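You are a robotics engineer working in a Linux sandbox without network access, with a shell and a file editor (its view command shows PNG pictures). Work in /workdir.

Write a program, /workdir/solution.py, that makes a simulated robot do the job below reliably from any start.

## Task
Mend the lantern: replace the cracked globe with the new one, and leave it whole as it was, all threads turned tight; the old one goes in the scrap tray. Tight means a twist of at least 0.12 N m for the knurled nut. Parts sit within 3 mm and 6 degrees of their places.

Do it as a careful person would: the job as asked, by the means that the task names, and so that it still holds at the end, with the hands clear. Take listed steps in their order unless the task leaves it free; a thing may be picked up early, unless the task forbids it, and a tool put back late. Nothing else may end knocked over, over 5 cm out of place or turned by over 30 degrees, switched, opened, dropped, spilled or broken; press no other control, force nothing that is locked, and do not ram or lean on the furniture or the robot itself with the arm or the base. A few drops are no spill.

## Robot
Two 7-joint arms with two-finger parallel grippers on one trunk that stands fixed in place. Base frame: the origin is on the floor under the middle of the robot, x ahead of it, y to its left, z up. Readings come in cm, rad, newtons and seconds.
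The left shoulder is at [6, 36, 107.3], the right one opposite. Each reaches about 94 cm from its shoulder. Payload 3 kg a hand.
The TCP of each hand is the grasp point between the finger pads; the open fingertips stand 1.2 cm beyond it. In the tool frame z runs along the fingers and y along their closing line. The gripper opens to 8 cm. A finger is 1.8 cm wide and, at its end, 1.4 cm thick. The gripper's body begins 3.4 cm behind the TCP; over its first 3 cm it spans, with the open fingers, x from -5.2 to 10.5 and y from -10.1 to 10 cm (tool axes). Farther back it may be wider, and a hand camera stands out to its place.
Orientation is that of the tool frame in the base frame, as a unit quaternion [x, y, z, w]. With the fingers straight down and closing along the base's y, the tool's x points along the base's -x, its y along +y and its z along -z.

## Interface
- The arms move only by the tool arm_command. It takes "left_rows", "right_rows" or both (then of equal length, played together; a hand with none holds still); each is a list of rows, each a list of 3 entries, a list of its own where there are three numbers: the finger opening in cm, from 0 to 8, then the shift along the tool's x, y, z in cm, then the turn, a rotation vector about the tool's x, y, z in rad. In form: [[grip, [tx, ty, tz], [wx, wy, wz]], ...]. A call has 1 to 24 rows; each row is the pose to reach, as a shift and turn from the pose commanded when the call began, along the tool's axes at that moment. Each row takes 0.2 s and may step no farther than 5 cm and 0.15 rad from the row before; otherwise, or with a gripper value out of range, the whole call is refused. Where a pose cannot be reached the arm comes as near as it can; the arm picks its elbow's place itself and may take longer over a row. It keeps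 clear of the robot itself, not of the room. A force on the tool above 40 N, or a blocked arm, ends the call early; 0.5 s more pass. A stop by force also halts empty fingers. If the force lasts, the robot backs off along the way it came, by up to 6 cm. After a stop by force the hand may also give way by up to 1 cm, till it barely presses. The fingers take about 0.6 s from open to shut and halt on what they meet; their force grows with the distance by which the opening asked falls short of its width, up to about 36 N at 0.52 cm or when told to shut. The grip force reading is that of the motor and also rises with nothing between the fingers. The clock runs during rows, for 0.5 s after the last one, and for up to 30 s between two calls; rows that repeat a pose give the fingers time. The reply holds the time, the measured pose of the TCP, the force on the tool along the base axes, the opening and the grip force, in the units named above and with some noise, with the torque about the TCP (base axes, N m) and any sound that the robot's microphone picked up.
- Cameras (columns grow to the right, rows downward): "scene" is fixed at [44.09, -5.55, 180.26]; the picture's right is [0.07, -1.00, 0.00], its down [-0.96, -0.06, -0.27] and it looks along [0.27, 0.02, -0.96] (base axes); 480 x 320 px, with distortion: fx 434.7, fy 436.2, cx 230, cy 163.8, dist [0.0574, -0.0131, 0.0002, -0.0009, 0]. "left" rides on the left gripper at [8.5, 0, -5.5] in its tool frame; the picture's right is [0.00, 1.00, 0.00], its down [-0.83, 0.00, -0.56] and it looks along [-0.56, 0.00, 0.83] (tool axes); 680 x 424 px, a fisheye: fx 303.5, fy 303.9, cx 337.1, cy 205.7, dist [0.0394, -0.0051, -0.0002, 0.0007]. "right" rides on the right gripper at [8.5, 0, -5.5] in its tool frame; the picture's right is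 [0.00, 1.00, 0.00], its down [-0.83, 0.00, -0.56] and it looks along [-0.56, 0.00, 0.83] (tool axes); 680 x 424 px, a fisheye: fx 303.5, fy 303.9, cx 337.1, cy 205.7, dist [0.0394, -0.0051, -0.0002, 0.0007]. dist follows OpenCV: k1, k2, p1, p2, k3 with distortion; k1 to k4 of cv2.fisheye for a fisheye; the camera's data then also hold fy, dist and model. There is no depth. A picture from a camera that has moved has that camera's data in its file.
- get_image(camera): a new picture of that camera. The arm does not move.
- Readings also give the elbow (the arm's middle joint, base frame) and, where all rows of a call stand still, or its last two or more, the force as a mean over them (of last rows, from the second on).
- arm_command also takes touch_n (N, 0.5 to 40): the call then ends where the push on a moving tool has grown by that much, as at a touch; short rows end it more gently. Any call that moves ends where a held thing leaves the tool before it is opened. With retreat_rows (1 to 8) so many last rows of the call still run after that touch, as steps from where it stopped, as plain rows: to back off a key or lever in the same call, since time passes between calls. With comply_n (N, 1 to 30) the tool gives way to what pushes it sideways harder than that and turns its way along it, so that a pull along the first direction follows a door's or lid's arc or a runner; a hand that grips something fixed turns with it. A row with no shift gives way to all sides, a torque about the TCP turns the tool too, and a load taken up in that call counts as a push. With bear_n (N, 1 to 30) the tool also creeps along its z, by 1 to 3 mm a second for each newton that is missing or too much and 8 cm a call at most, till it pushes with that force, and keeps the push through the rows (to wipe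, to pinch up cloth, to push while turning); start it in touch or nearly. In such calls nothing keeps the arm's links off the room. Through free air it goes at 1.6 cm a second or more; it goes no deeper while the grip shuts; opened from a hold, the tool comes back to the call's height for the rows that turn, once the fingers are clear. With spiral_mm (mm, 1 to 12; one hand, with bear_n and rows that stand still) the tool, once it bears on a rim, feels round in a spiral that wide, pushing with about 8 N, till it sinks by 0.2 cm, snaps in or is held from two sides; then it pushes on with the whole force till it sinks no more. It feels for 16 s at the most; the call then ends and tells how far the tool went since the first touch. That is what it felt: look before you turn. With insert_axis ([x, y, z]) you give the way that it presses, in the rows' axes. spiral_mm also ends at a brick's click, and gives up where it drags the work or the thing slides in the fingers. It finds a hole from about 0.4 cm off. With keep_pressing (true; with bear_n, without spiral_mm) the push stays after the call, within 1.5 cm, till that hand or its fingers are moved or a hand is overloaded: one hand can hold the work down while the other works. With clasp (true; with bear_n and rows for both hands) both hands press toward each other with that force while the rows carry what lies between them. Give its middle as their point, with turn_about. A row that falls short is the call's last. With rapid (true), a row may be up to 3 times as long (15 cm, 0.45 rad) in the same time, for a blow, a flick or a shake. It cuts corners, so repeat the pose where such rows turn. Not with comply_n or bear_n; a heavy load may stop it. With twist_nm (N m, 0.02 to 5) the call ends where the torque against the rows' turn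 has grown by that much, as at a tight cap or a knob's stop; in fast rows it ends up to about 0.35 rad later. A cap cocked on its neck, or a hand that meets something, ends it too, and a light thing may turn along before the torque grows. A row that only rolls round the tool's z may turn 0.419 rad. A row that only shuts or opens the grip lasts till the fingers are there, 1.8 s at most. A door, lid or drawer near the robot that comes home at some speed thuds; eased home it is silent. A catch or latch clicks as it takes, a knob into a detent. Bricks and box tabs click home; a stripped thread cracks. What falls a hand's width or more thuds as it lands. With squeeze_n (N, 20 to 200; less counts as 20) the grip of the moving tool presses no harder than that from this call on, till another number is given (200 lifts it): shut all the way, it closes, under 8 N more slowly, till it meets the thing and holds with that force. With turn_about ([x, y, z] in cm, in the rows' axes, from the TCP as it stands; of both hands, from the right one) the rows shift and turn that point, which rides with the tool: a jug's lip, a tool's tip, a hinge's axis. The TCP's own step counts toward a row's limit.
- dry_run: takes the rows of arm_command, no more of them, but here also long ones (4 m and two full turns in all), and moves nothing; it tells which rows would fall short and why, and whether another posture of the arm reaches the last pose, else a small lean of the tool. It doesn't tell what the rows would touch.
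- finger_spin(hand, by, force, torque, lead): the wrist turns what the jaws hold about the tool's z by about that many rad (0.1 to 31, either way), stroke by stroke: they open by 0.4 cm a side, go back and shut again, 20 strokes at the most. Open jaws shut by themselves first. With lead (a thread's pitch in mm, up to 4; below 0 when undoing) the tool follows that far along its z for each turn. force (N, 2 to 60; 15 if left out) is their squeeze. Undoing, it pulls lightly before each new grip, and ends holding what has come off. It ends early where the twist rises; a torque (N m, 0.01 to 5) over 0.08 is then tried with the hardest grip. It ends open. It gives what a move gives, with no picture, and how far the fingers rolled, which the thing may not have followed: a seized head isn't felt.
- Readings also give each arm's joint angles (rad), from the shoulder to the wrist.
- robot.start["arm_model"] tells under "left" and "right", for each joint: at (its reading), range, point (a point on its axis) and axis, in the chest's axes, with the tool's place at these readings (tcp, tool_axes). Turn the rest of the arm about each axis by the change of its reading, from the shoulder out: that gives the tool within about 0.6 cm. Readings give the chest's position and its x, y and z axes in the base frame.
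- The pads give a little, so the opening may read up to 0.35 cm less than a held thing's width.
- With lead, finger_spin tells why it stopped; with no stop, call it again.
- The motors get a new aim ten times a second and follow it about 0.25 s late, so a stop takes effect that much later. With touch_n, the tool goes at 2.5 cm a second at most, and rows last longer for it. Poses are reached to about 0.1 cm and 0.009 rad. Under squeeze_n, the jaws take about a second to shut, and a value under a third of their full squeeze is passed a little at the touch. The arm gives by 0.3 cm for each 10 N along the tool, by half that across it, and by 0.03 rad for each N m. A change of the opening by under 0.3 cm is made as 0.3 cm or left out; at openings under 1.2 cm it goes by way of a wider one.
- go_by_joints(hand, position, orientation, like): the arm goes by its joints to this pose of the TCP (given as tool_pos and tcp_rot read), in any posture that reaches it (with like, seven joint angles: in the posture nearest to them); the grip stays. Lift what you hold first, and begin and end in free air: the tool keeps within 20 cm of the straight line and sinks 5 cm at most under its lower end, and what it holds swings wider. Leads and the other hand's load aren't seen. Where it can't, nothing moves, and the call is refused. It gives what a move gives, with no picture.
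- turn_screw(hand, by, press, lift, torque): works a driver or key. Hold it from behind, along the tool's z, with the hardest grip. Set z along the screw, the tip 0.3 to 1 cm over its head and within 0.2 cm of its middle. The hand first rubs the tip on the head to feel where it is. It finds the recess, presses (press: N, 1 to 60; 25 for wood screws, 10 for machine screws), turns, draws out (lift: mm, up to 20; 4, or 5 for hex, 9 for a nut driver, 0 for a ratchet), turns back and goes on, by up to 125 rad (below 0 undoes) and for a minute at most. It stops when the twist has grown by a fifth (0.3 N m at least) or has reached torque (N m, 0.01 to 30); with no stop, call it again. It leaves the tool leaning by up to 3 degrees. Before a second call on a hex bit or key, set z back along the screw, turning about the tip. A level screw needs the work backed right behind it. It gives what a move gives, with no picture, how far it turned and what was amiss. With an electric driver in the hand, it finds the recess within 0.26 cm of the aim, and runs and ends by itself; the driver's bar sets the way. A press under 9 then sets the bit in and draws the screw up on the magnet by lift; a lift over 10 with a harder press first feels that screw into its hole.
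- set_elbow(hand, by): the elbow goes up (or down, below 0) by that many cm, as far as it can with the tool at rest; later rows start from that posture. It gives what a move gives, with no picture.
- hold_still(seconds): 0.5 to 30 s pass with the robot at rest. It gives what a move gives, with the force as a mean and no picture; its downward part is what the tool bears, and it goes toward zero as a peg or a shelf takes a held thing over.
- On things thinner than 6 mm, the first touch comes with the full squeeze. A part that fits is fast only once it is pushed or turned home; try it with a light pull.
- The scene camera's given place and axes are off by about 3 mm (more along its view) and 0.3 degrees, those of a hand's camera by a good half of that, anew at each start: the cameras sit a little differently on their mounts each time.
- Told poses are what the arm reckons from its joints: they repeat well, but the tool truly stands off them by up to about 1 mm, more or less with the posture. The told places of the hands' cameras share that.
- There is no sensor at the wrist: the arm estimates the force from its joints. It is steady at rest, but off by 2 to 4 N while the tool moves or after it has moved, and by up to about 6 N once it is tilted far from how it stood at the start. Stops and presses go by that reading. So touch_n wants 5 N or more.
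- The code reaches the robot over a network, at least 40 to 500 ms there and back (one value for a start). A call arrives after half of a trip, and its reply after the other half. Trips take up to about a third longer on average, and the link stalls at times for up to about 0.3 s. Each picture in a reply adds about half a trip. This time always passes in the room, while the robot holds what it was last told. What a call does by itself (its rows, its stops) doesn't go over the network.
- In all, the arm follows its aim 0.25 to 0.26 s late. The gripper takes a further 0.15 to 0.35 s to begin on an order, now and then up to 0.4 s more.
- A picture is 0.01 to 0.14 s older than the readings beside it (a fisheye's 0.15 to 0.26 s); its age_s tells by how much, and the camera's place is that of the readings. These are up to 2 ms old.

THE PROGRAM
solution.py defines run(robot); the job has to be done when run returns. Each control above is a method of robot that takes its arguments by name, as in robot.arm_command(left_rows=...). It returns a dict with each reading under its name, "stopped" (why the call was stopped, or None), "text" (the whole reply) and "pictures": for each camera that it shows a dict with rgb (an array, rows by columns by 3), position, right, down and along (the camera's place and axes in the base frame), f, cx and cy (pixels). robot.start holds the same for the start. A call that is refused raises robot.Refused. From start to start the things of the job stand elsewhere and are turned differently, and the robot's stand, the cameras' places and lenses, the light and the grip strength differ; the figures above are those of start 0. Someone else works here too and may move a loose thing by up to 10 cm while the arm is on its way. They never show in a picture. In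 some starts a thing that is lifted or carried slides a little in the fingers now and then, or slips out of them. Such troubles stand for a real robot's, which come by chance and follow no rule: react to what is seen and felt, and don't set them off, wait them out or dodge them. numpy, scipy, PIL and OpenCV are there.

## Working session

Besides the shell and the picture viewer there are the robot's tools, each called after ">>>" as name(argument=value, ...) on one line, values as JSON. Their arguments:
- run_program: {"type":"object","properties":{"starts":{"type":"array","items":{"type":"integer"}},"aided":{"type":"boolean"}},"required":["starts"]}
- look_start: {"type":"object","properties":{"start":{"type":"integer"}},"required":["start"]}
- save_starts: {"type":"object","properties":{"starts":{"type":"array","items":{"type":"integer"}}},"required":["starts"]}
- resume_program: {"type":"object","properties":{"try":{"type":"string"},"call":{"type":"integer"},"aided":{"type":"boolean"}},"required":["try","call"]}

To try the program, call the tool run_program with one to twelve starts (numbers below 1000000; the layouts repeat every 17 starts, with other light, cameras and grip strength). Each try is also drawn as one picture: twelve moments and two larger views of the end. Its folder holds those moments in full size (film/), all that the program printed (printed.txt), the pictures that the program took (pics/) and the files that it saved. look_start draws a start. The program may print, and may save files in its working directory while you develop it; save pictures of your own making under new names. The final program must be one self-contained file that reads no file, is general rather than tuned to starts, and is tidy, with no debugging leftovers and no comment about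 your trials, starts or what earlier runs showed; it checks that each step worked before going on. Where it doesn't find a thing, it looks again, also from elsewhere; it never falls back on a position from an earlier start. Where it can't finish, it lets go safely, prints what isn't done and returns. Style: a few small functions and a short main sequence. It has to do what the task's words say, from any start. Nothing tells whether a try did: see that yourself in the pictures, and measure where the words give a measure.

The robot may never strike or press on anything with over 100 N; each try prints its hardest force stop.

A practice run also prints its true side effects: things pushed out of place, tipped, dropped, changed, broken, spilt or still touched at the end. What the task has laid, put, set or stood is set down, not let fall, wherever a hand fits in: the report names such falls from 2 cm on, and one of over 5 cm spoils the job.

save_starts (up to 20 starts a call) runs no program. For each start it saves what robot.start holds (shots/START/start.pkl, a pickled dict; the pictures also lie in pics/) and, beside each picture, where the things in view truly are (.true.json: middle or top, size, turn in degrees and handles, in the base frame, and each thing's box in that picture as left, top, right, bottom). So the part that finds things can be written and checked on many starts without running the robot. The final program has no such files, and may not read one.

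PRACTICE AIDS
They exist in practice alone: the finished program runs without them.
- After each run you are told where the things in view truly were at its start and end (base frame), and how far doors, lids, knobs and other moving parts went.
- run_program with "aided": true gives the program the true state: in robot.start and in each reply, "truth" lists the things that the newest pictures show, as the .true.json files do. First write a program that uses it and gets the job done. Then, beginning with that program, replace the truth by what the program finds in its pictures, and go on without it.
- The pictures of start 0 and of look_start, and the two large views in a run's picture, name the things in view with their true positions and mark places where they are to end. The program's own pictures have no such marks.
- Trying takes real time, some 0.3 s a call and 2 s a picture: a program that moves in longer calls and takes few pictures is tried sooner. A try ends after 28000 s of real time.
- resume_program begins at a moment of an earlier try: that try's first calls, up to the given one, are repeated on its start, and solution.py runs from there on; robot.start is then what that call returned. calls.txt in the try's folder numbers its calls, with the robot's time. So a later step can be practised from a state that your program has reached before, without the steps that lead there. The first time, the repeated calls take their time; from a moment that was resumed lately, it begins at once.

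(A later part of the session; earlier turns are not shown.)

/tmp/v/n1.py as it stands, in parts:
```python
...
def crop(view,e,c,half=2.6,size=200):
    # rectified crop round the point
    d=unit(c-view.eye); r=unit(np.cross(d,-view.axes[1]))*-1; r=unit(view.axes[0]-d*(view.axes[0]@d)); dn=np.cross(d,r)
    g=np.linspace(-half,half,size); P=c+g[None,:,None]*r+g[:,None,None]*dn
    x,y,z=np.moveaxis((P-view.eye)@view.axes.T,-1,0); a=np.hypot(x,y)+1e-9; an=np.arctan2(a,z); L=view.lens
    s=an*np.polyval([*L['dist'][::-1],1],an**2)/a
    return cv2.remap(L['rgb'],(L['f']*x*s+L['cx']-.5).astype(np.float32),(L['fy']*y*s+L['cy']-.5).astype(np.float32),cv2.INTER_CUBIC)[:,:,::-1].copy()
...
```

>>> run_program(starts=[6000,6001,6002,6003,6004,6005,6006,6007,6008,6009,6010,6011], aided=false)

```text
start 6000: the program ran to its end; ended at 729 s after 291 calls; force stops 0; side effects: none; picture: runs/042_start6000/film.png
truly, at the start (base frame, cm): new globe middle [78.9, -4.8, 77.7], turned 86.0 degrees; lantern hood middle [78.0, -19.0, 91.6], turned -90.0 degrees; knurled nut middle [78.0, -19.0, 94.7], turned -90.0 degrees; cracked globe middle [78.0, -19.0, 86.6], turned -90.0 degrees; scrap tray top [78.0, 17.0, 74.4], turned -90.0 degrees; gas lantern valve knob middle [73.4, -19.0, 81.2], turned to 0.0 degrees (shut 0.0, open 180.0); scrap tray middle [78.0, 17.0, 75.7], turned -90.0 degrees; gas lantern middle [78.0, -19.0, 84.2], turned -90.0 degrees
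truly, at the end (base frame, cm): new globe middle [78.4, -19.2, 86.6], turned 87.0 degrees; lantern hood middle [78.3, -19.2, 91.6], turned -96.0 degrees; knurled nut middle [78.3, -19.2, 94.7], turned -91.0 degrees; cracked globe middle [78.2, 17.1, 78.1], turned -59.0 degrees; scrap tray top [78.0, 17.0, 74.4], turned -90.0 degrees
truly, parts that move: gas lantern valve knob turns from 0 (shut) to 180 (open) degrees: 0 at the start, 0 to 0 on the way, 0 at the end
The lantern is mended.

start 6001: the program ran to its end; ended at 756 s after 317 calls; force stops 0; side effects: none; picture: runs/042_start6001/film.png
truly, at the start (base frame, cm): new globe middle [68.1, -4.5, 77.7], turned -153.0 degrees; lantern hood middle [73.0, -19.0, 91.6], turned -90.0 degrees; knurled nut middle [73.0, -19.0, 94.7], turned -90.0 degrees; cracked globe middle [73.0, -19.0, 86.6], turned -90.0 degrees; scrap tray top [73.0, 17.0, 74.4], turned -90.0 degrees; gas lantern valve knob middle [68.4, -19.0, 81.2], turned to 0.0 degrees (shut 0.0, open 180.0); scrap tray middle [73.0, 17.0, 75.7], turned -90.0 degrees
truly, at the end (base frame, cm): new globe middle [73.0, -19.0, 86.6], turned -161.0 degrees; lantern hood middle [73.1, -19.1, 91.6], turned -89.0 degrees; knurled nut middle [73.1, -19.0, 94.7], turned -95.0 degrees; cracked globe middle [73.2, 17.1, 78.1], turned -51.0 degrees; scrap tray top [73.0, 17.0, 74.4], turned -90.0 degrees
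truly, parts that move: gas lantern valve knob turns from 0 (shut) to 180 (open) degrees: 0 at the start, 0 to 0 on the way, 0 at the end
install: the nut is not where it was
The lantern is mended.

start 6002: the program ran to its end; ended at 718 s after 302 calls; force stops 0; side effects: none; picture: runs/042_start6002/film.png
truly, at the start (base frame, cm): new globe middle [74.3, 1.4, 77.7], turned -31.0 degrees; lantern hood middle [73.0, -14.0, 91.6], turned -90.0 degrees; knurled nut middle [73.0, -14.0, 94.7], turned -90.0 degrees; cracked globe middle [73.0, -14.0, 86.6], turned -90.0 degrees; scrap tray top [73.0, 22.0, 74.4], turned -90.0 degrees; gas lantern valve knob middle [68.4, -14.0, 81.2], turned to 0.0 degrees (shut 0.0, open 180.0); gas lantern middle [73.0, -14.0, 84.2], turned -90.0 degrees
truly, at the end (base frame, cm): new globe middle [73.1, -14.3, 86.6], turned -31.0 degrees; lantern hood middle [73.1, -14.4, 91.6], turned -164.0 degrees; knurled nut middle [73.2, -14.3, 94.7], turned 154.0 degrees; cracked globe middle [73.2, 22.6, 78.1], turned -58.0 degrees; scrap tray top [73.0, 22.0, 74.4], turned -90.0 degrees
truly, parts that move: gas lantern valve knob turns from 0 (shut) to 180 (open) degrees: 0 at the start, 0 to 0 on the way, 0 at the end
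The lantern is mended.

start 6003: the program ran to its end; ended at 767 s after 324 calls; force stops 0; side effects: none; picture: runs/042_start6003/film.png
truly, at the start (base frame, cm): new globe middle [72.2, 2.1, 77.7], turned 175.0 degrees; lantern hood middle [73.0, -14.0, 91.6], turned -90.0 degrees; knurled nut middle [73.0, -14.0, 94.7], turned -90.0 degrees; cracked globe middle [73.0, -14.0, 86.6], turned -90.0 degrees; scrap tray top [73.0, 22.0, 74.4], turned -90.0 degrees; gas lantern valve knob middle [68.4, -14.0, 81.2], turned to 0.0 degrees (shut 0.0, open 180.0)
truly, at the end (base frame, cm): new globe middle [73.3, -14.1, 86.6], turned 166.0 degrees; lantern hood middle [73.3, -14.0, 91.6], turned 35.0 degrees; knurled nut middle [73.3, -14.0, 94.7], turned -102.0 degrees; cracked globe middle [72.7, 21.9, 78.1], turned -64.0 degrees; scrap tray top [73.0, 22.0, 74.4], turned -90.0 degrees
truly, parts that move: gas lantern valve knob turns from 0 (shut) to 180 (open) degrees: 0 at the start, 0 to 0 on the way, 0 at the end
install: the hood slipped out of the fingers
The lantern is mended.

start 6004: the program ran to its end; ended at 807 s after 324 calls; force stops 0; side effects: none; picture: runs/042_start6004/film.png
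truly, at the start (base frame, cm): new globe middle [72.0, -7.7, 77.7], turned -69.0 degrees; lantern hood middle [73.0, -19.0, 91.6], turned -90.0 degrees; knurled nut middle [73.0, -19.0, 94.7], turned -90.0 degrees; cracked globe middle [73.0, -19.0, 86.6], turned -90.0 degrees; scrap tray top [73.0, 17.0, 74.4], turned -90.0 degrees; gas lantern valve knob middle [68.4, -19.0, 81.2], turned to 0.0 degrees (shut 0.0, open 180.0); scrap tray middle [73.0, 17.0, 75.7], turned -90.0 degrees; gas lantern middle [73.0, -19.0, 84.2], turned -90.0 degrees
truly, at the end (base frame, cm): new globe middle [73.2, -19.1, 86.6], turned -49.0 degrees; lantern hood middle [73.2, -19.1, 91.6], turned -132.0 degrees; knurled nut middle [73.2, -19.1, 94.7], turned -101.0 degrees; cracked globe middle [73.2, 17.0, 78.1], turned -46.0 degrees; scrap tray top [73.0, 17.0, 74.4], turned -90.0 degrees
truly, parts that move: gas lantern valve knob turns from 0 (shut) to 180 (open) degrees: 0 at the start, 0 to 0 on the way, 0 at the end
scrap: the cracked globe slipped out of the fingers
The lantern is mended.

start 6005: the program ran to its end; ended at 776 s after 323 calls; force stops 0; side effects: none; picture: runs/042_start6005/film.png
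truly, at the start (base frame, cm): new globe middle [67.1, 1.0, 77.7], turned 166.0 degrees; lantern hood middle [73.0, -19.0, 91.6], turned -90.0 degrees; knurled nut middle [73.0, -19.0, 94.7], turned -90.0 degrees; cracked globe middle [73.0, -19.0, 86.6], turned -90.0 degrees; scrap tray top [73.0, 17.0, 74.4], turned -90.0 degrees; gas lantern valve knob middle [68.4, -19.0, 81.2], turned to 0.0 degrees (shut 0.0, open 180.0)
truly, at the end (base frame, cm): new globe middle [73.1, -19.0, 86.6], turned 157.0 degrees; lantern hood middle [73.1, -19.0, 91.6], turned -179.0 degrees; knurled nut middle [73.1, -19.0, 94.7], turned -102.0 degrees; cracked globe middle [73.2, 17.0, 78.1], turned -43.0 degrees; scrap tray top [73.0, 17.0, 74.4], turned -90.0 degrees
truly, parts that move: gas lantern valve knob turns from 0 (shut) to 180 (open) degrees: 0 at the start, 0 to 0 on the way, 0 at the end
scrap: the cracked globe slipped out of the fingers
The lantern is mended.

start 6006: the program ran to its end; ended at 698 s after 322 calls; force stops 0; side effects: none; picture: runs/042_start6006/film.png
truly, at the start (base frame, cm): new globe middle [62.0, -2.6, 77.7], turned -100.0 degrees; lantern hood middle [73.0, -19.0, 91.6], turned -90.0 degrees; knurled nut middle [73.0, -19.0, 94.7], turned -90.0 degrees; cracked globe middle [73.0, -19.0, 86.6], turned -90.0 degrees; scrap tray top [73.0, 17.0, 74.4], turned -90.0 degrees; gas lantern valve knob middle [68.4, -19.0, 81.2], turned to 0.0 degrees (shut 0.0, open 180.0); scrap tray middle [73.0, 17.0, 75.7], turned -90.0 degrees; gas lantern middle [73.0, -19.0, 84.2], turned -90.0 degrees
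truly, at the end (base frame, cm): new globe middle [73.3, -19.1, 86.6], turned -111.0 degrees; lantern hood middle [73.2, -19.0, 91.6], turned -145.0 degrees; knurled nut middle [73.2, -19.1, 94.7], turned -105.0 degrees; cracked globe middle [73.2, 16.9, 78.1], turned -46.0 degrees; scrap tray top [73.0, 17.0, 74.4], turned -90.0 degrees
truly, parts that move: gas lantern valve knob turns from 0 (shut) to 180 (open) degrees: 0 at the start, 0 to 0 on the way, 0 at the end
install: the hood slipped out of the fingers
The lantern is mended.

start 6007: the program ran to its end; ended at 640 s after 291 calls; force stops 0; side effects: none; picture: runs/042_start6007/film.png
truly, at the start (base frame, cm): new globe middle [69.5, 2.5, 77.7], turned 23.0 degrees; lantern hood middle [78.0, -14.0, 91.6], turned -90.0 degrees; knurled nut middle [78.0, -14.0, 94.7], turned -90.0 degrees; cracked globe middle [78.0, -14.0, 86.6], turned -90.0 degrees; scrap tray top [78.0, 22.0, 74.4], turned -90.0 degrees; scrap tray middle [78.0, 22.0, 75.7], turned -90.0 degrees
truly, at the end (base frame, cm): new globe middle [78.1, -14.2, 86.6], turned 14.0 degrees; lantern hood middle [78.2, -14.1, 91.6], turned -128.0 degrees; knurled nut middle [78.1, -14.1, 94.7], turned -81.0 degrees; cracked globe middle [76.2, 19.0, 78.1], turned -59.0 degrees; scrap tray top [78.0, 22.0, 74.4], turned -90.0 degrees
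truly, parts that move: gas lantern valve knob turns from 0 (shut) to 180 (open) degrees: 0 at the start, 0 to 0 on the way, 0 at the end
The lantern is mended.

start 6008: the program ran to its end; ended at 737 s after 348 calls; force stops 0; side effects: none; picture: runs/042_start6008/film.png
truly, at the start (base frame, cm): new globe middle [77.8, 5.0, 77.7], turned 20.0 degrees; lantern hood middle [73.0, -9.0, 91.6], turned -90.0 degrees; knurled nut middle [73.0, -9.0, 94.7], turned -90.0 degrees; cracked globe middle [73.0, -9.0, 86.6], turned -90.0 degrees; scrap tray top [73.0, 27.0, 74.4], turned -90.0 degrees; gas lantern valve knob middle [68.4, -9.0, 81.2], turned to 0.0 degrees (shut 0.0, open 180.0); scrap tray middle [73.0, 27.0, 75.7], turned -90.0 degrees; gas lantern middle [73.0, -9.0, 84.2], turned -90.0 degrees
truly, at the end (base frame, cm): new globe middle [73.0, -8.7, 86.6], turned 30.0 degrees; lantern hood middle [73.1, -8.8, 91.6], turned -152.0 degrees; knurled nut middle [73.1, -8.8, 94.7], turned 118.0 degrees; cracked globe middle [70.7, 24.0, 78.1], turned -61.0 degrees; scrap tray top [73.0, 27.0, 74.4], turned -90.0 degrees
truly, parts that move: gas lantern valve knob turns from 0 (shut) to 180 (open) degrees: 0 at the start, 0 to 0 on the way, 0 at the end
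park: the nut slipped out of the fingers
install: the hood slipped out of the fingers
The lantern is mended.

start 6009: the program ran to its end; ended at 707 s after 304 calls; force stops 0; side effects: none; picture: runs/042_start6009/film.png
truly, at the start (base frame, cm): new globe middle [84.3, -10.3, 77.7], turned 85.0 degrees; lantern hood middle [73.0, -24.0, 91.6], turned -90.0 degrees; knurled nut middle [73.0, -24.0, 94.7], turned -90.0 degrees; cracked globe middle [73.0, -24.0, 86.6], turned -90.0 degrees; scrap tray top [73.0, 12.0, 74.4], turned -90.0 degrees; gas lantern valve knob middle [68.4, -24.0, 81.2], turned to 0.0 degrees (shut 0.0, open 180.0); scrap tray middle [73.0, 12.0, 75.7], turned -90.0 degrees
truly, at the end (base frame, cm): new globe middle [73.3, -23.9, 86.6], turned 85.0 degrees; lantern hood middle [73.3, -23.9, 91.6], turned 108.0 degrees; knurled nut middle [73.2, -23.9, 94.7], turned -107.0 degrees; cracked globe middle [73.2, 12.1, 78.1], turned -43.0 degrees; scrap tray top [73.0, 12.0, 74.4], turned -90.0 degrees; gas lantern valve knob middle [68.7, -24.5, 81.2], turned to 0.0 degrees (shut 0.0, open 180.0)
truly, parts that move: gas lantern valve knob turns from 0 (shut) to 180 (open) degrees: 0 at the start, 0 to 0 on the way, 0 at the end
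The lantern is mended.

start 6010: the program ran to its end; ended at 655 s after 293 calls; force stops 0; side effects: none; picture: runs/042_start6010/film.png
truly, at the start (base frame, cm): new globe middle [78.0, -3.0, 77.7], turned 129.0 degrees; lantern hood middle [73.0, -19.0, 91.6], turned -90.0 degrees; knurled nut middle [73.0, -19.0, 94.7], turned -90.0 degrees; cracked globe middle [73.0, -19.0, 86.6], turned -90.0 degrees; scrap tray top [73.0, 17.0, 74.4], turned -90.0 degrees; gas lantern valve knob middle [68.4, -19.0, 81.2], turned to 0.0 degrees (shut 0.0, open 180.0); scrap tray middle [73.0, 17.0, 75.7], turned -90.0 degrees; gas lantern middle [73.0, -19.0, 84.2], turned -90.0 degrees
truly, at the end (base frame, cm): new globe middle [73.3, -19.3, 86.6], turned 120.0 degrees; lantern hood middle [73.3, -19.2, 91.6], turned 82.0 degrees; knurled nut middle [73.3, -19.2, 94.7], turned -103.0 degrees; cracked globe middle [73.2, 17.6, 78.1], turned -47.0 degrees; scrap tray top [73.0, 17.0, 74.4], turned -90.0 degrees
truly, parts that move: gas lantern valve knob turns from 0 (shut) to 180 (open) degrees: 0 at the start, 0 to 0 on the way, 0 at the end
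The lantern is mended.

start 6011: the program ran to its end; ended at 935 s after 415 calls; force stops 0; side effects: none; picture: runs/042_start6011/film.png
truly, at the start (base frame, cm): new globe middle [73.4, -3.7, 77.7], turned 108.0 degrees; lantern hood middle [73.0, -24.0, 91.6], turned -90.0 degrees; knurled nut middle [73.0, -24.0, 94.7], turned -90.0 degrees; cracked globe middle [73.0, -24.0, 86.6], turned -90.0 degrees; scrap tray top [73.0, 12.0, 74.4], turned -90.0 degrees; gas lantern valve knob middle [68.4, -24.0, 81.2], turned to 0.0 degrees (shut 0.0, open 180.0); scrap tray middle [73.0, 12.0, 75.7], turned -90.0 degrees; gas lantern middle [73.0, -24.0, 84.2], turned -90.0 degrees
truly, at the end (base frame, cm): new globe middle [73.4, -24.3, 86.6], turned 92.0 degrees; lantern hood middle [73.3, -24.2, 91.6], turned -104.0 degrees; knurled nut middle [73.3, -24.2, 94.7], turned -51.0 degrees; cracked globe middle [73.3, 12.0, 78.1], turned -46.0 degrees; scrap tray top [73.0, 12.0, 74.4], turned -90.0 degrees; gas lantern valve knob middle [68.8, -24.6, 81.2], turned to 0.0 degrees (shut 0.0, open 180.0)
truly, parts that move: gas lantern valve knob turns from 0 (shut) to 180 (open) degrees: 0 at the start, 0 to 0 on the way, 0 at the end
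install: the hood slipped out of the fingers
install: the nut slipped out of the fingers
The lantern is mended.
```

View /workdir/runs/042_start6011/film.png

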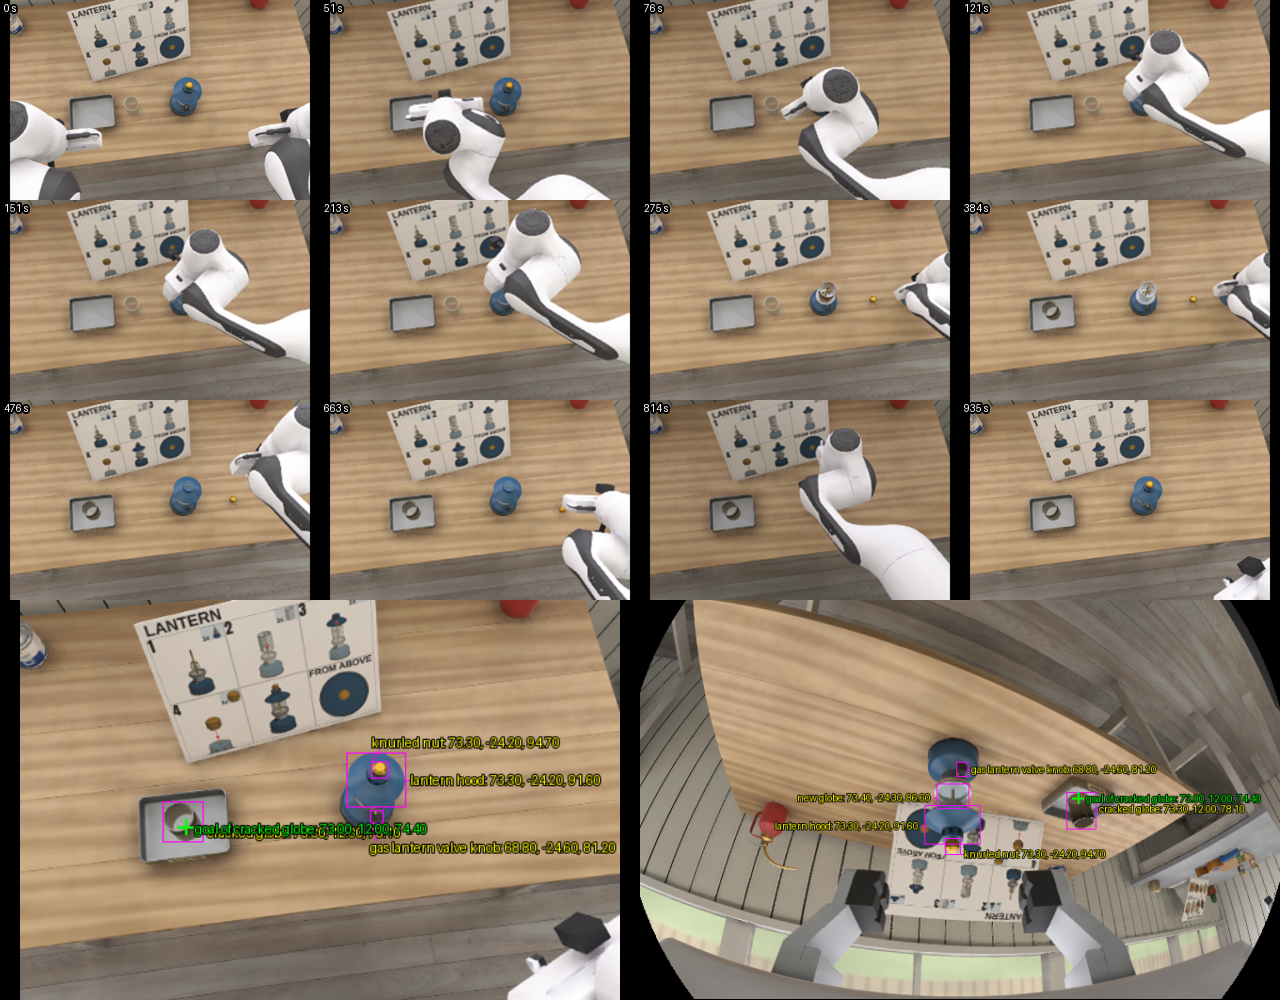

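View /workdir/runs/042_start6004/film.png

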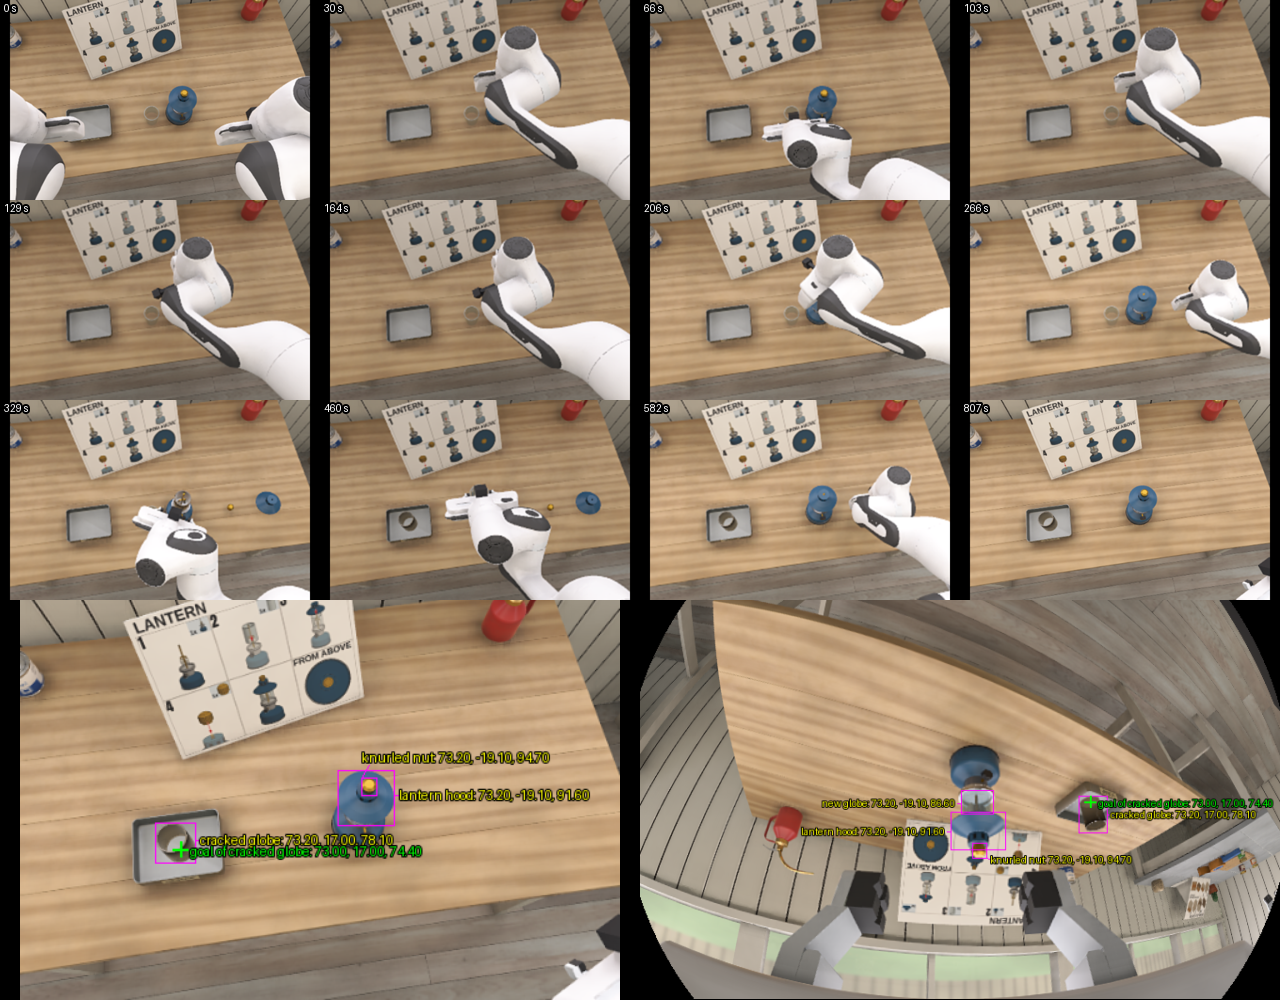

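```bash
cd /workdir && ls runs/042_start6011 runs/042_start6011/film; cat runs/042_start6011/printed.txt; tail -30 runs/042_start6011/calls.txt; for s in 6000 6001 6002 6003 6004 6005 6006 6007 6008 6009 6010 6011; do echo $s $(grep -c finger_spin runs/042_start$s/calls.txt); done
```

```text
runs/042_start6011:
calls.txt
film
film.png
pics
printed.txt
solution.py

runs/042_start6011/film:
00_0s.png
01_51s.png
02_76s.png
03_121s.png
04_151s.png
05_213s.png
06_275s.png
07_384s.png
08_476s.png
09_663s.png
10_814s.png
11_935s.png
install: the hood slipped out of the fingers
install: the nut slipped out of the fingers
The lantern is mended.
386 745.7 s arm_command
387 747.3 s arm_command
388 748.3 s arm_command
389 750.9 s arm_command
390 751.0 s get_image
391 752.0 s arm_command
392 752.1 s get_image
393 753.2 s arm_command
394 814.3 s finger_spin
395 876.2 s finger_spin
396 900.4 s finger_spin
397 901.6 s arm_command
398 903.0 s arm_command
399 904.4 s arm_command
400 904.5 s get_image
401 906.3 s arm_command
402 906.4 s get_image
403 908.0 s arm_command
404 908.1 s get_image
405 910.8 s arm_command
406 910.9 s get_image
407 912.9 s arm_command
408 913.0 s get_image
409 913.9 s arm_command
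410 915.1 s arm_command
411 918.3 s arm_command
412 929.9 s finger_spin
413 930.9 s arm_command
414 932.3 s arm_command
415 935.4 s arm_command
6000 4
6001 4
6002 4
6003 4
6004 4
6005 4
6006 4
6007 4
6008 4
6009 4
6010 4
6011 4
```

>>> run_program(starts=[7004,7005,7006,7007,7008,7009,7010,7011,7012,7013,7014,7015], aided=false)

```text
start 7004: the program ran to its end; ended at 774 s after 295 calls; force stops 0; side effects: none; picture: runs/043_start7004/film.png
truly, at the start (base frame, cm): new globe middle [68.1, -4.5, 77.7], turned -153.0 degrees; lantern hood middle [73.0, -19.0, 91.6], turned -90.0 degrees; knurled nut middle [73.0, -19.0, 94.7], turned -90.0 degrees; cracked globe middle [73.0, -19.0, 86.6], turned -90.0 degrees; scrap tray top [73.0, 17.0, 74.4], turned -90.0 degrees
truly, at the end (base frame, cm): new globe middle [73.2, -19.2, 86.6], turned -164.0 degrees; lantern hood middle [73.3, -19.1, 91.6], turned -100.0 degrees; knurled nut middle [73.3, -19.1, 94.7], turned -111.0 degrees; cracked globe middle [73.2, 17.0, 78.1], turned -50.0 degrees; scrap tray top [73.0, 17.0, 74.4], turned -90.0 degrees
truly, parts that move: gas lantern valve knob turns from 0 (shut) to 180 (open) degrees: 0 at the start, 0 to 0 on the way, 0 at the end
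The lantern is mended.

start 7005: the program ran to its end; ended at 714 s after 292 calls; force stops 0; side effects: none; picture: runs/043_start7005/film.png
truly, at the start (base frame, cm): new globe middle [74.3, 1.4, 77.7], turned -31.0 degrees; lantern hood middle [73.0, -14.0, 91.6], turned -90.0 degrees; knurled nut middle [73.0, -14.0, 94.7], turned -90.0 degrees; cracked globe middle [73.0, -14.0, 86.6], turned -90.0 degrees; scrap tray top [73.0, 22.0, 74.4], turned -90.0 degrees; scrap tray middle [73.0, 22.0, 75.7], turned -90.0 degrees
truly, at the end (base frame, cm): new globe middle [73.2, -14.3, 86.6], turned -28.0 degrees; lantern hood middle [73.3, -14.3, 91.6], turned -97.0 degrees; knurled nut middle [73.2, -14.3, 94.7], turned -123.0 degrees; cracked globe middle [73.0, 22.6, 78.1], turned -58.0 degrees; scrap tray top [73.0, 22.0, 74.4], turned -90.0 degrees
truly, parts that move: gas lantern valve knob turns from 0 (shut) to 180 (open) degrees: 0 at the start, 0 to 0 on the way, 0 at the end
The lantern is mended.

start 7006: the program ran to its end; ended at 681 s after 294 calls; force stops 0; side effects: none; picture: runs/043_start7006/film.png
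truly, at the start (base frame, cm): new globe middle [72.2, 2.1, 77.7], turned 175.0 degrees; lantern hood middle [73.0, -14.0, 91.6], turned -90.0 degrees; knurled nut middle [73.0, -14.0, 94.7], turned -90.0 degrees; cracked globe middle [73.0, -14.0, 86.6], turned -90.0 degrees; scrap tray top [73.0, 22.0, 74.4], turned -90.0 degrees; scrap tray middle [73.0, 22.0, 75.7], turned -90.0 degrees; gas lantern valve knob middle [68.4, -14.0, 81.2], turned to 0.0 degrees (shut 0.0, open 180.0); gas lantern middle [73.0, -14.0, 84.2], turned -90.0 degrees
truly, at the end (base frame, cm): new globe middle [73.3, -14.1, 86.6], turned 167.0 degrees; lantern hood middle [73.2, -14.1, 91.6], turned -101.0 degrees; knurled nut middle [73.3, -14.2, 94.7], turned -97.0 degrees; cracked globe middle [73.1, 21.9, 78.1], turned -58.0 degrees; scrap tray top [73.0, 22.0, 74.4], turned -90.0 degrees
truly, parts that move: gas lantern valve knob turns from 0 (shut) to 180 (open) degrees: 0 at the start, 0 to 0 on the way, 0 at the end
The lantern is mended.

start 7007: the program ran to its end; ended at 698 s after 292 calls; force stops 0; side effects: none; picture: runs/043_start7007/film.png
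truly, at the start (base frame, cm): new globe middle [72.0, -7.7, 77.7], turned -69.0 degrees; lantern hood middle [73.0, -19.0, 91.6], turned -90.0 degrees; knurled nut middle [73.0, -19.0, 94.7], turned -90.0 degrees; cracked globe middle [73.0, -19.0, 86.6], turned -90.0 degrees; scrap tray top [73.0, 17.0, 74.4], turned -90.0 degrees; gas lantern valve knob middle [68.4, -19.0, 81.2], turned to 0.0 degrees (shut 0.0, open 180.0); gas lantern middle [73.0, -19.0, 84.2], turned -90.0 degrees
truly, at the end (base frame, cm): new globe middle [73.1, -19.1, 86.6], turned -47.0 degrees; lantern hood middle [73.1, -19.0, 91.6], turned -96.0 degrees; knurled nut middle [73.2, -19.1, 94.7], turned -105.0 degrees; cracked globe middle [73.1, 17.0, 78.1], turned -48.0 degrees; scrap tray top [73.0, 17.0, 74.4], turned -90.0 degrees
truly, parts that move: gas lantern valve knob turns from 0 (shut) to 180 (open) degrees: 0 at the start, 0 to 0 on the way, 0 at the end
The lantern is mended.

start 7008: the program ran to its end; ended at 737 s after 294 calls; force stops 0; side effects: none; picture: runs/043_start7008/film.png
truly, at the start (base frame, cm): new globe middle [67.1, 1.0, 77.7], turned 166.0 degrees; lantern hood middle [73.0, -19.0, 91.6], turned -90.0 degrees; knurled nut middle [73.0, -19.0, 94.7], turned -90.0 degrees; cracked globe middle [73.0, -19.0, 86.6], turned -90.0 degrees; scrap tray top [73.0, 17.0, 74.4], turned -90.0 degrees; gas lantern valve knob middle [68.4, -19.0, 81.2], turned to 0.0 degrees (shut 0.0, open 180.0); gas lantern middle [73.0, -19.0, 84.2], turned -90.0 degrees
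truly, at the end (base frame, cm): new globe middle [73.2, -19.3, 86.6], turned 158.0 degrees; lantern hood middle [73.1, -19.2, 91.6], turned -86.0 degrees; knurled nut middle [73.2, -19.2, 94.7], turned -103.0 degrees; cracked globe middle [73.2, 17.1, 78.1], turned -49.0 degrees; scrap tray top [73.0, 17.0, 74.4], turned -90.0 degrees
truly, parts that move: gas lantern valve knob turns from 0 (shut) to 180 (open) degrees: 0 at the start, 0 to 0 on the way, 0 at the end
The lantern is mended.

start 7009: the program ran to its end; ended at 700 s after 291 calls; force stops 0; side effects: none; picture: runs/043_start7009/film.png
truly, at the start (base frame, cm): new globe middle [62.0, -2.6, 77.7], turned -100.0 degrees; lantern hood middle [73.0, -19.0, 91.6], turned -90.0 degrees; knurled nut middle [73.0, -19.0, 94.7], turned -90.0 degrees; cracked globe middle [73.0, -19.0, 86.6], turned -90.0 degrees; scrap tray top [73.0, 17.0, 74.4], turned -90.0 degrees; scrap tray middle [73.0, 17.0, 75.7], turned -90.0 degrees
truly, at the end (base frame, cm): new globe middle [73.4, -19.1, 86.6], turned -110.0 degrees; lantern hood middle [73.4, -19.1, 91.6], turned -89.0 degrees; knurled nut middle [73.3, -19.1, 94.7], turned -93.0 degrees; cracked globe middle [73.3, 16.9, 78.1], turned -49.0 degrees; scrap tray top [73.0, 17.0, 74.4], turned -90.0 degrees
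truly, parts that move: gas lantern valve knob turns from 0 (shut) to 180 (open) degrees: 0 at the start, 0 to 0 on the way, 0 at the end
The lantern is mended.

start 7010: the program ran to its end; ended at 663 s after 292 calls; force stops 0; side effects: none; picture: runs/043_start7010/film.png
truly, at the start (base frame, cm): new globe middle [69.5, 2.5, 77.7], turned 23.0 degrees; lantern hood middle [78.0, -14.0, 91.6], turned -90.0 degrees; knurled nut middle [78.0, -14.0, 94.7], turned -90.0 degrees; cracked globe middle [78.0, -14.0, 86.6], turned -90.0 degrees; scrap tray top [78.0, 22.0, 74.4], turned -90.0 degrees; gas lantern valve knob middle [73.4, -14.0, 81.2], turned to 0.0 degrees (shut 0.0, open 180.0)
truly, at the end (base frame, cm): new globe middle [78.2, -14.0, 86.6], turned 13.0 degrees; lantern hood middle [78.1, -14.0, 91.6], turned -109.0 degrees; knurled nut middle [78.1, -14.0, 94.7], turned -93.0 degrees; cracked globe middle [76.2, 19.0, 78.1], turned -60.0 degrees; scrap tray top [78.0, 22.0, 74.4], turned -90.0 degrees
truly, parts that move: gas lantern valve knob turns from 0 (shut) to 180 (open) degrees: 0 at the start, 0 to 0 on the way, 0 at the end
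The lantern is mended.

start 7011: the program ran to its end; ended at 711 s after 292 calls; force stops 0; side effects: none; picture: runs/043_start7011/film.png
truly, at the start (base frame, cm): new globe middle [77.8, 5.0, 77.7], turned 20.0 degrees; lantern hood middle [73.0, -9.0, 91.6], turned -90.0 degrees; knurled nut middle [73.0, -9.0, 94.7], turned -90.0 degrees; cracked globe middle [73.0, -9.0, 86.6], turned -90.0 degrees; scrap tray top [73.0, 27.0, 74.4], turned -90.0 degrees; gas lantern valve knob middle [68.4, -9.0, 81.2], turned to 0.0 degrees (shut 0.0, open 180.0)
truly, at the end (base frame, cm): new globe middle [73.3, -9.0, 86.6], turned 34.0 degrees; lantern hood middle [73.2, -9.1, 91.6], turned -108.0 degrees; knurled nut middle [73.2, -9.0, 94.7], turned -100.0 degrees; cracked globe middle [71.2, 24.5, 78.1], turned -61.0 degrees; scrap tray top [73.0, 27.0, 74.4], turned -90.0 degrees
truly, parts that move: gas lantern valve knob turns from 0 (shut) to 180 (open) degrees: 0 at the start, 0 to 0 on the way, 0 at the end
The lantern is mended.

start 7012: the program ran to its end; ended at 711 s after 306 calls; force stops 0; side effects: none; picture: runs/043_start7012/film.png
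truly, at the start (base frame, cm): new globe middle [84.3, -10.3, 77.7], turned 85.0 degrees; lantern hood middle [73.0, -24.0, 91.6], turned -90.0 degrees; knurled nut middle [73.0, -24.0, 94.7], turned -90.0 degrees; cracked globe middle [73.0, -24.0, 86.6], turned -90.0 degrees; scrap tray top [73.0, 12.0, 74.4], turned -90.0 degrees; gas lantern valve knob middle [68.4, -24.0, 81.2], turned to 0.0 degrees (shut 0.0, open 180.0)
truly, at the end (base frame, cm): new globe middle [73.1, -24.2, 86.6], turned 85.0 degrees; lantern hood middle [73.1, -24.1, 91.6], turned -71.0 degrees; knurled nut middle [73.1, -24.1, 94.7], turned -100.0 degrees; cracked globe middle [73.2, 12.0, 78.1], turned -70.0 degrees; scrap tray top [73.0, 12.0, 74.4], turned -90.0 degrees; gas lantern valve knob middle [68.5, -24.1, 81.2], turned to 0.0 degrees (shut 0.0, open 180.0)
truly, parts that move: gas lantern valve knob turns from 0 (shut) to 180 (open) degrees: 0 at the start, 0 to 0 on the way, 0 at the end
The lantern is mended.

start 7013: the program ran to its end; ended at 638 s after 290 calls; force stops 0; side effects: none; picture: runs/043_start7013/film.png
truly, at the start (base frame, cm): new globe middle [78.0, -3.0, 77.7], turned 129.0 degrees; lantern hood middle [73.0, -19.0, 91.6], turned -90.0 degrees; knurled nut middle [73.0, -19.0, 94.7], turned -90.0 degrees; cracked globe middle [73.0, -19.0, 86.6], turned -90.0 degrees; scrap tray top [73.0, 17.0, 74.4], turned -90.0 degrees; gas lantern valve knob middle [68.4, -19.0, 81.2], turned to 0.0 degrees (shut 0.0, open 180.0); scrap tray middle [73.0, 17.0, 75.7], turned -90.0 degrees; gas lantern middle [73.0, -19.0, 84.2], turned -90.0 degrees
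truly, at the end (base frame, cm): new globe middle [73.0, -19.0, 86.6], turned 116.0 degrees; lantern hood middle [73.0, -19.0, 91.6], turned -109.0 degrees; knurled nut middle [73.1, -19.0, 94.7], turned -102.0 degrees; cracked globe middle [73.2, 17.0, 78.1], turned -50.0 degrees; scrap tray top [73.0, 17.0, 74.4], turned -90.0 degrees
truly, parts that move: gas lantern valve knob turns from 0 (shut) to 180 (open) degrees: 0 at the start, 0 to 0 on the way, 0 at the end
The lantern is mended.

start 7014: the program ran to its end; ended at 784 s after 293 calls; force stops 0; side effects: none; picture: runs/043_start7014/film.png
truly, at the start (base frame, cm): new globe middle [73.4, -3.7, 77.7], turned 108.0 degrees; lantern hood middle [73.0, -24.0, 91.6], turned -90.0 degrees; knurled nut middle [73.0, -24.0, 94.7], turned -90.0 degrees; cracked globe middle [73.0, -24.0, 86.6], turned -90.0 degrees; scrap tray top [73.0, 12.0, 74.4], turned -90.0 degrees; gas lantern valve knob middle [68.4, -24.0, 81.2], turned to 0.0 degrees (shut 0.0, open 180.0)
truly, at the end (base frame, cm): new globe middle [73.3, -24.1, 86.6], turned 91.0 degrees; lantern hood middle [73.3, -24.0, 91.6], turned -88.0 degrees; knurled nut middle [73.3, -24.1, 94.7], turned -113.0 degrees; cracked globe middle [73.2, 12.0, 78.1], turned -69.0 degrees; scrap tray top [73.0, 12.0, 74.4], turned -90.0 degrees; gas lantern valve knob middle [68.7, -24.3, 81.2], turned to 0.0 degrees (shut 0.0, open 180.0)
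truly, parts that move: gas lantern valve knob turns from 0 (shut) to 180 (open) degrees: 0 at the start, 0 to 0 on the way, 0 at the end
The lantern is mended.

start 7015: the program ran to its end; ended at 682 s after 294 calls; force stops 0; side effects: none; picture: runs/043_start7015/film.png
truly, at the start (base frame, cm): new globe middle [74.4, -0.3, 77.7], turned -163.0 degrees; lantern hood middle [78.0, -14.0, 91.6], turned -90.0 degrees; knurled nut middle [78.0, -14.0, 94.7], turned -90.0 degrees; cracked globe middle [78.0, -14.0, 86.6], turned -90.0 degrees; scrap tray top [78.0, 22.0, 74.4], turned -90.0 degrees; scrap tray middle [78.0, 22.0, 75.7], turned -90.0 degrees
truly, at the end (base frame, cm): new globe middle [78.2, -14.1, 86.6], turned -176.0 degrees; lantern hood middle [78.3, -14.1, 91.6], turned 127.0 degrees; knurled nut middle [78.3, -14.1, 94.7], turned -88.0 degrees; cracked globe middle [76.3, 19.0, 78.1], turned -59.0 degrees; scrap tray top [78.0, 22.0, 74.4], turned -90.0 degrees
truly, parts that move: gas lantern valve knob turns from 0 (shut) to 180 (open) degrees: 0 at the start, 0 to 0 on the way, 0 at the end
The lantern is mended.
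```

```bash
cd /workdir && cmp solution.py runs/043_start7015/solution.py && cmp solution.py runs/042_start6000/solution.py && echo same-file
grep -nE "open\(|truth|pickle|imwrite|np\.save|np\.load|start [0-9]|TODO|debug" solution.py || echo no-leftovers
grep -h "" runs/042_*/printed.txt runs/043_*/printed.txt | sort | uniq -c
echo "tries with a slip: $(grep -l slipped runs/042_*/printed.txt runs/043_*/printed.txt | wc -l)"
python3 - <<'E'
import glob
from PIL import Image, ImageDraw
runs=sorted(glob.glob('runs/042_*')+glob.glob('runs/043_*'))
W,H=300,190
sheet=Image.new('RGB',(W*6,H*4))
for k,r in enumerate(runs):
    im=Image.open(r+'/film.png').convert('RGB').crop((20,600,620,980)).resize((W,H),Image.LANCZOS)
    last=sorted(glob.glob(r+'/film/*.png'))[-1]
    im=Image.open(last).convert('RGB'); w,h=im.size
    im=im.crop((int(w*.08),int(h*.18),int(w*.85),int(h*.91))).resize((W,H),Image.LANCZOS)
    ImageDraw.Draw(im).text((4,4),r[-4:],fill=(255,255,0))
    sheet.paste(im,(W*(k%6),H*(k//6)))
sheet.save('/tmp/ends.png')
E
```

```text
same-file
no-leftovers
     24 The lantern is mended.
      4 install: the hood slipped out of the fingers
      1 install: the nut is not where it was
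      1 install: the nut slipped out of the fingers
      1 park: the nut slipped out of the fingers
      2 scrap: the cracked globe slipped out of the fingers
tries with a slip: 6
```

View /tmp/ends.png

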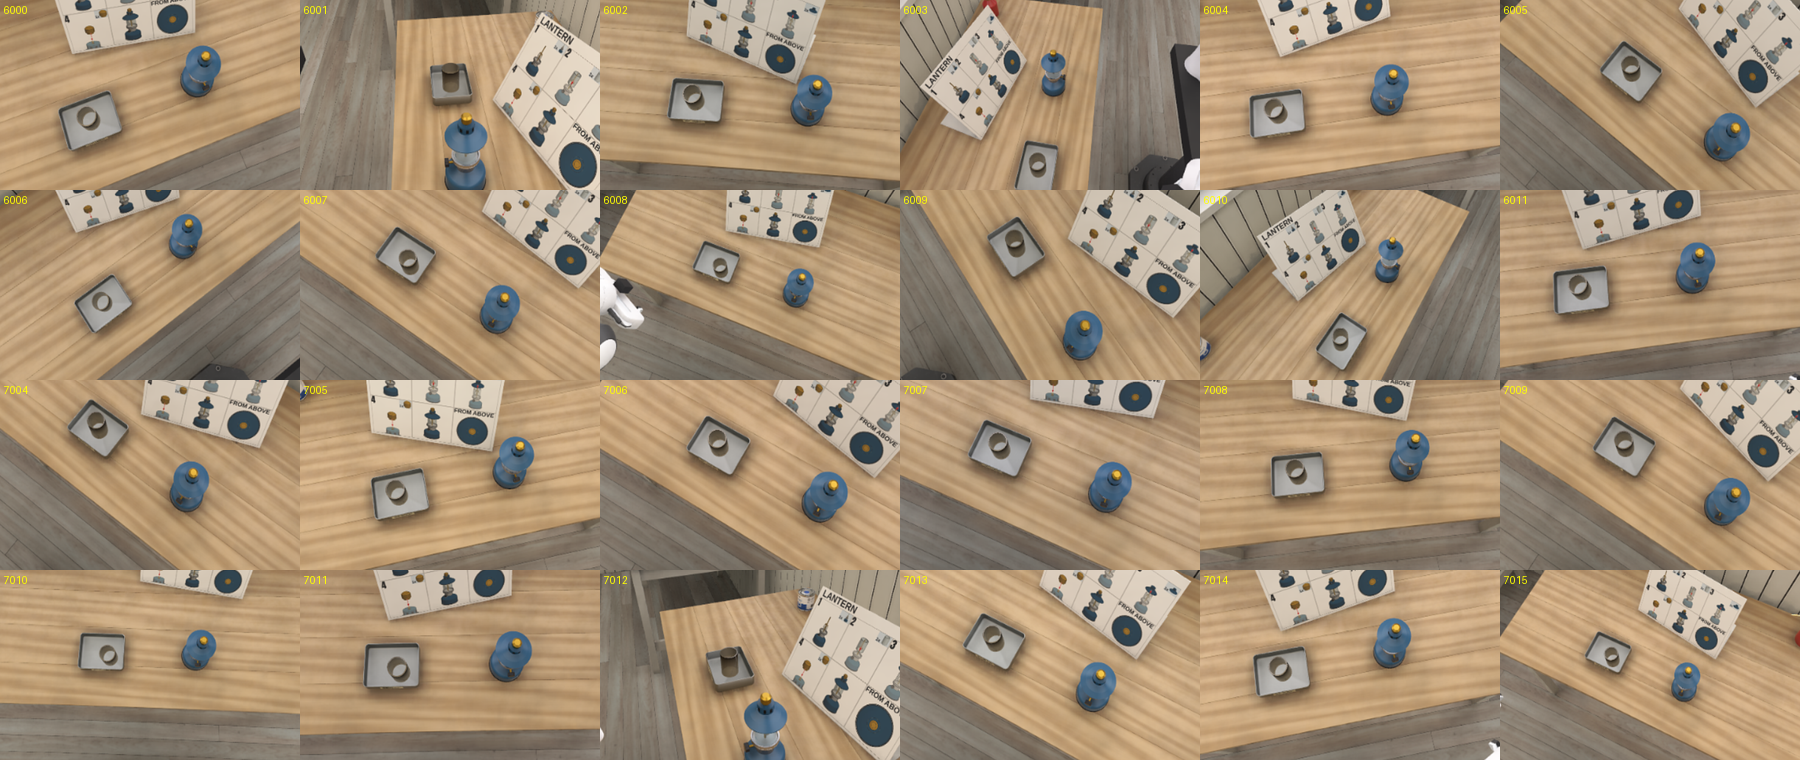

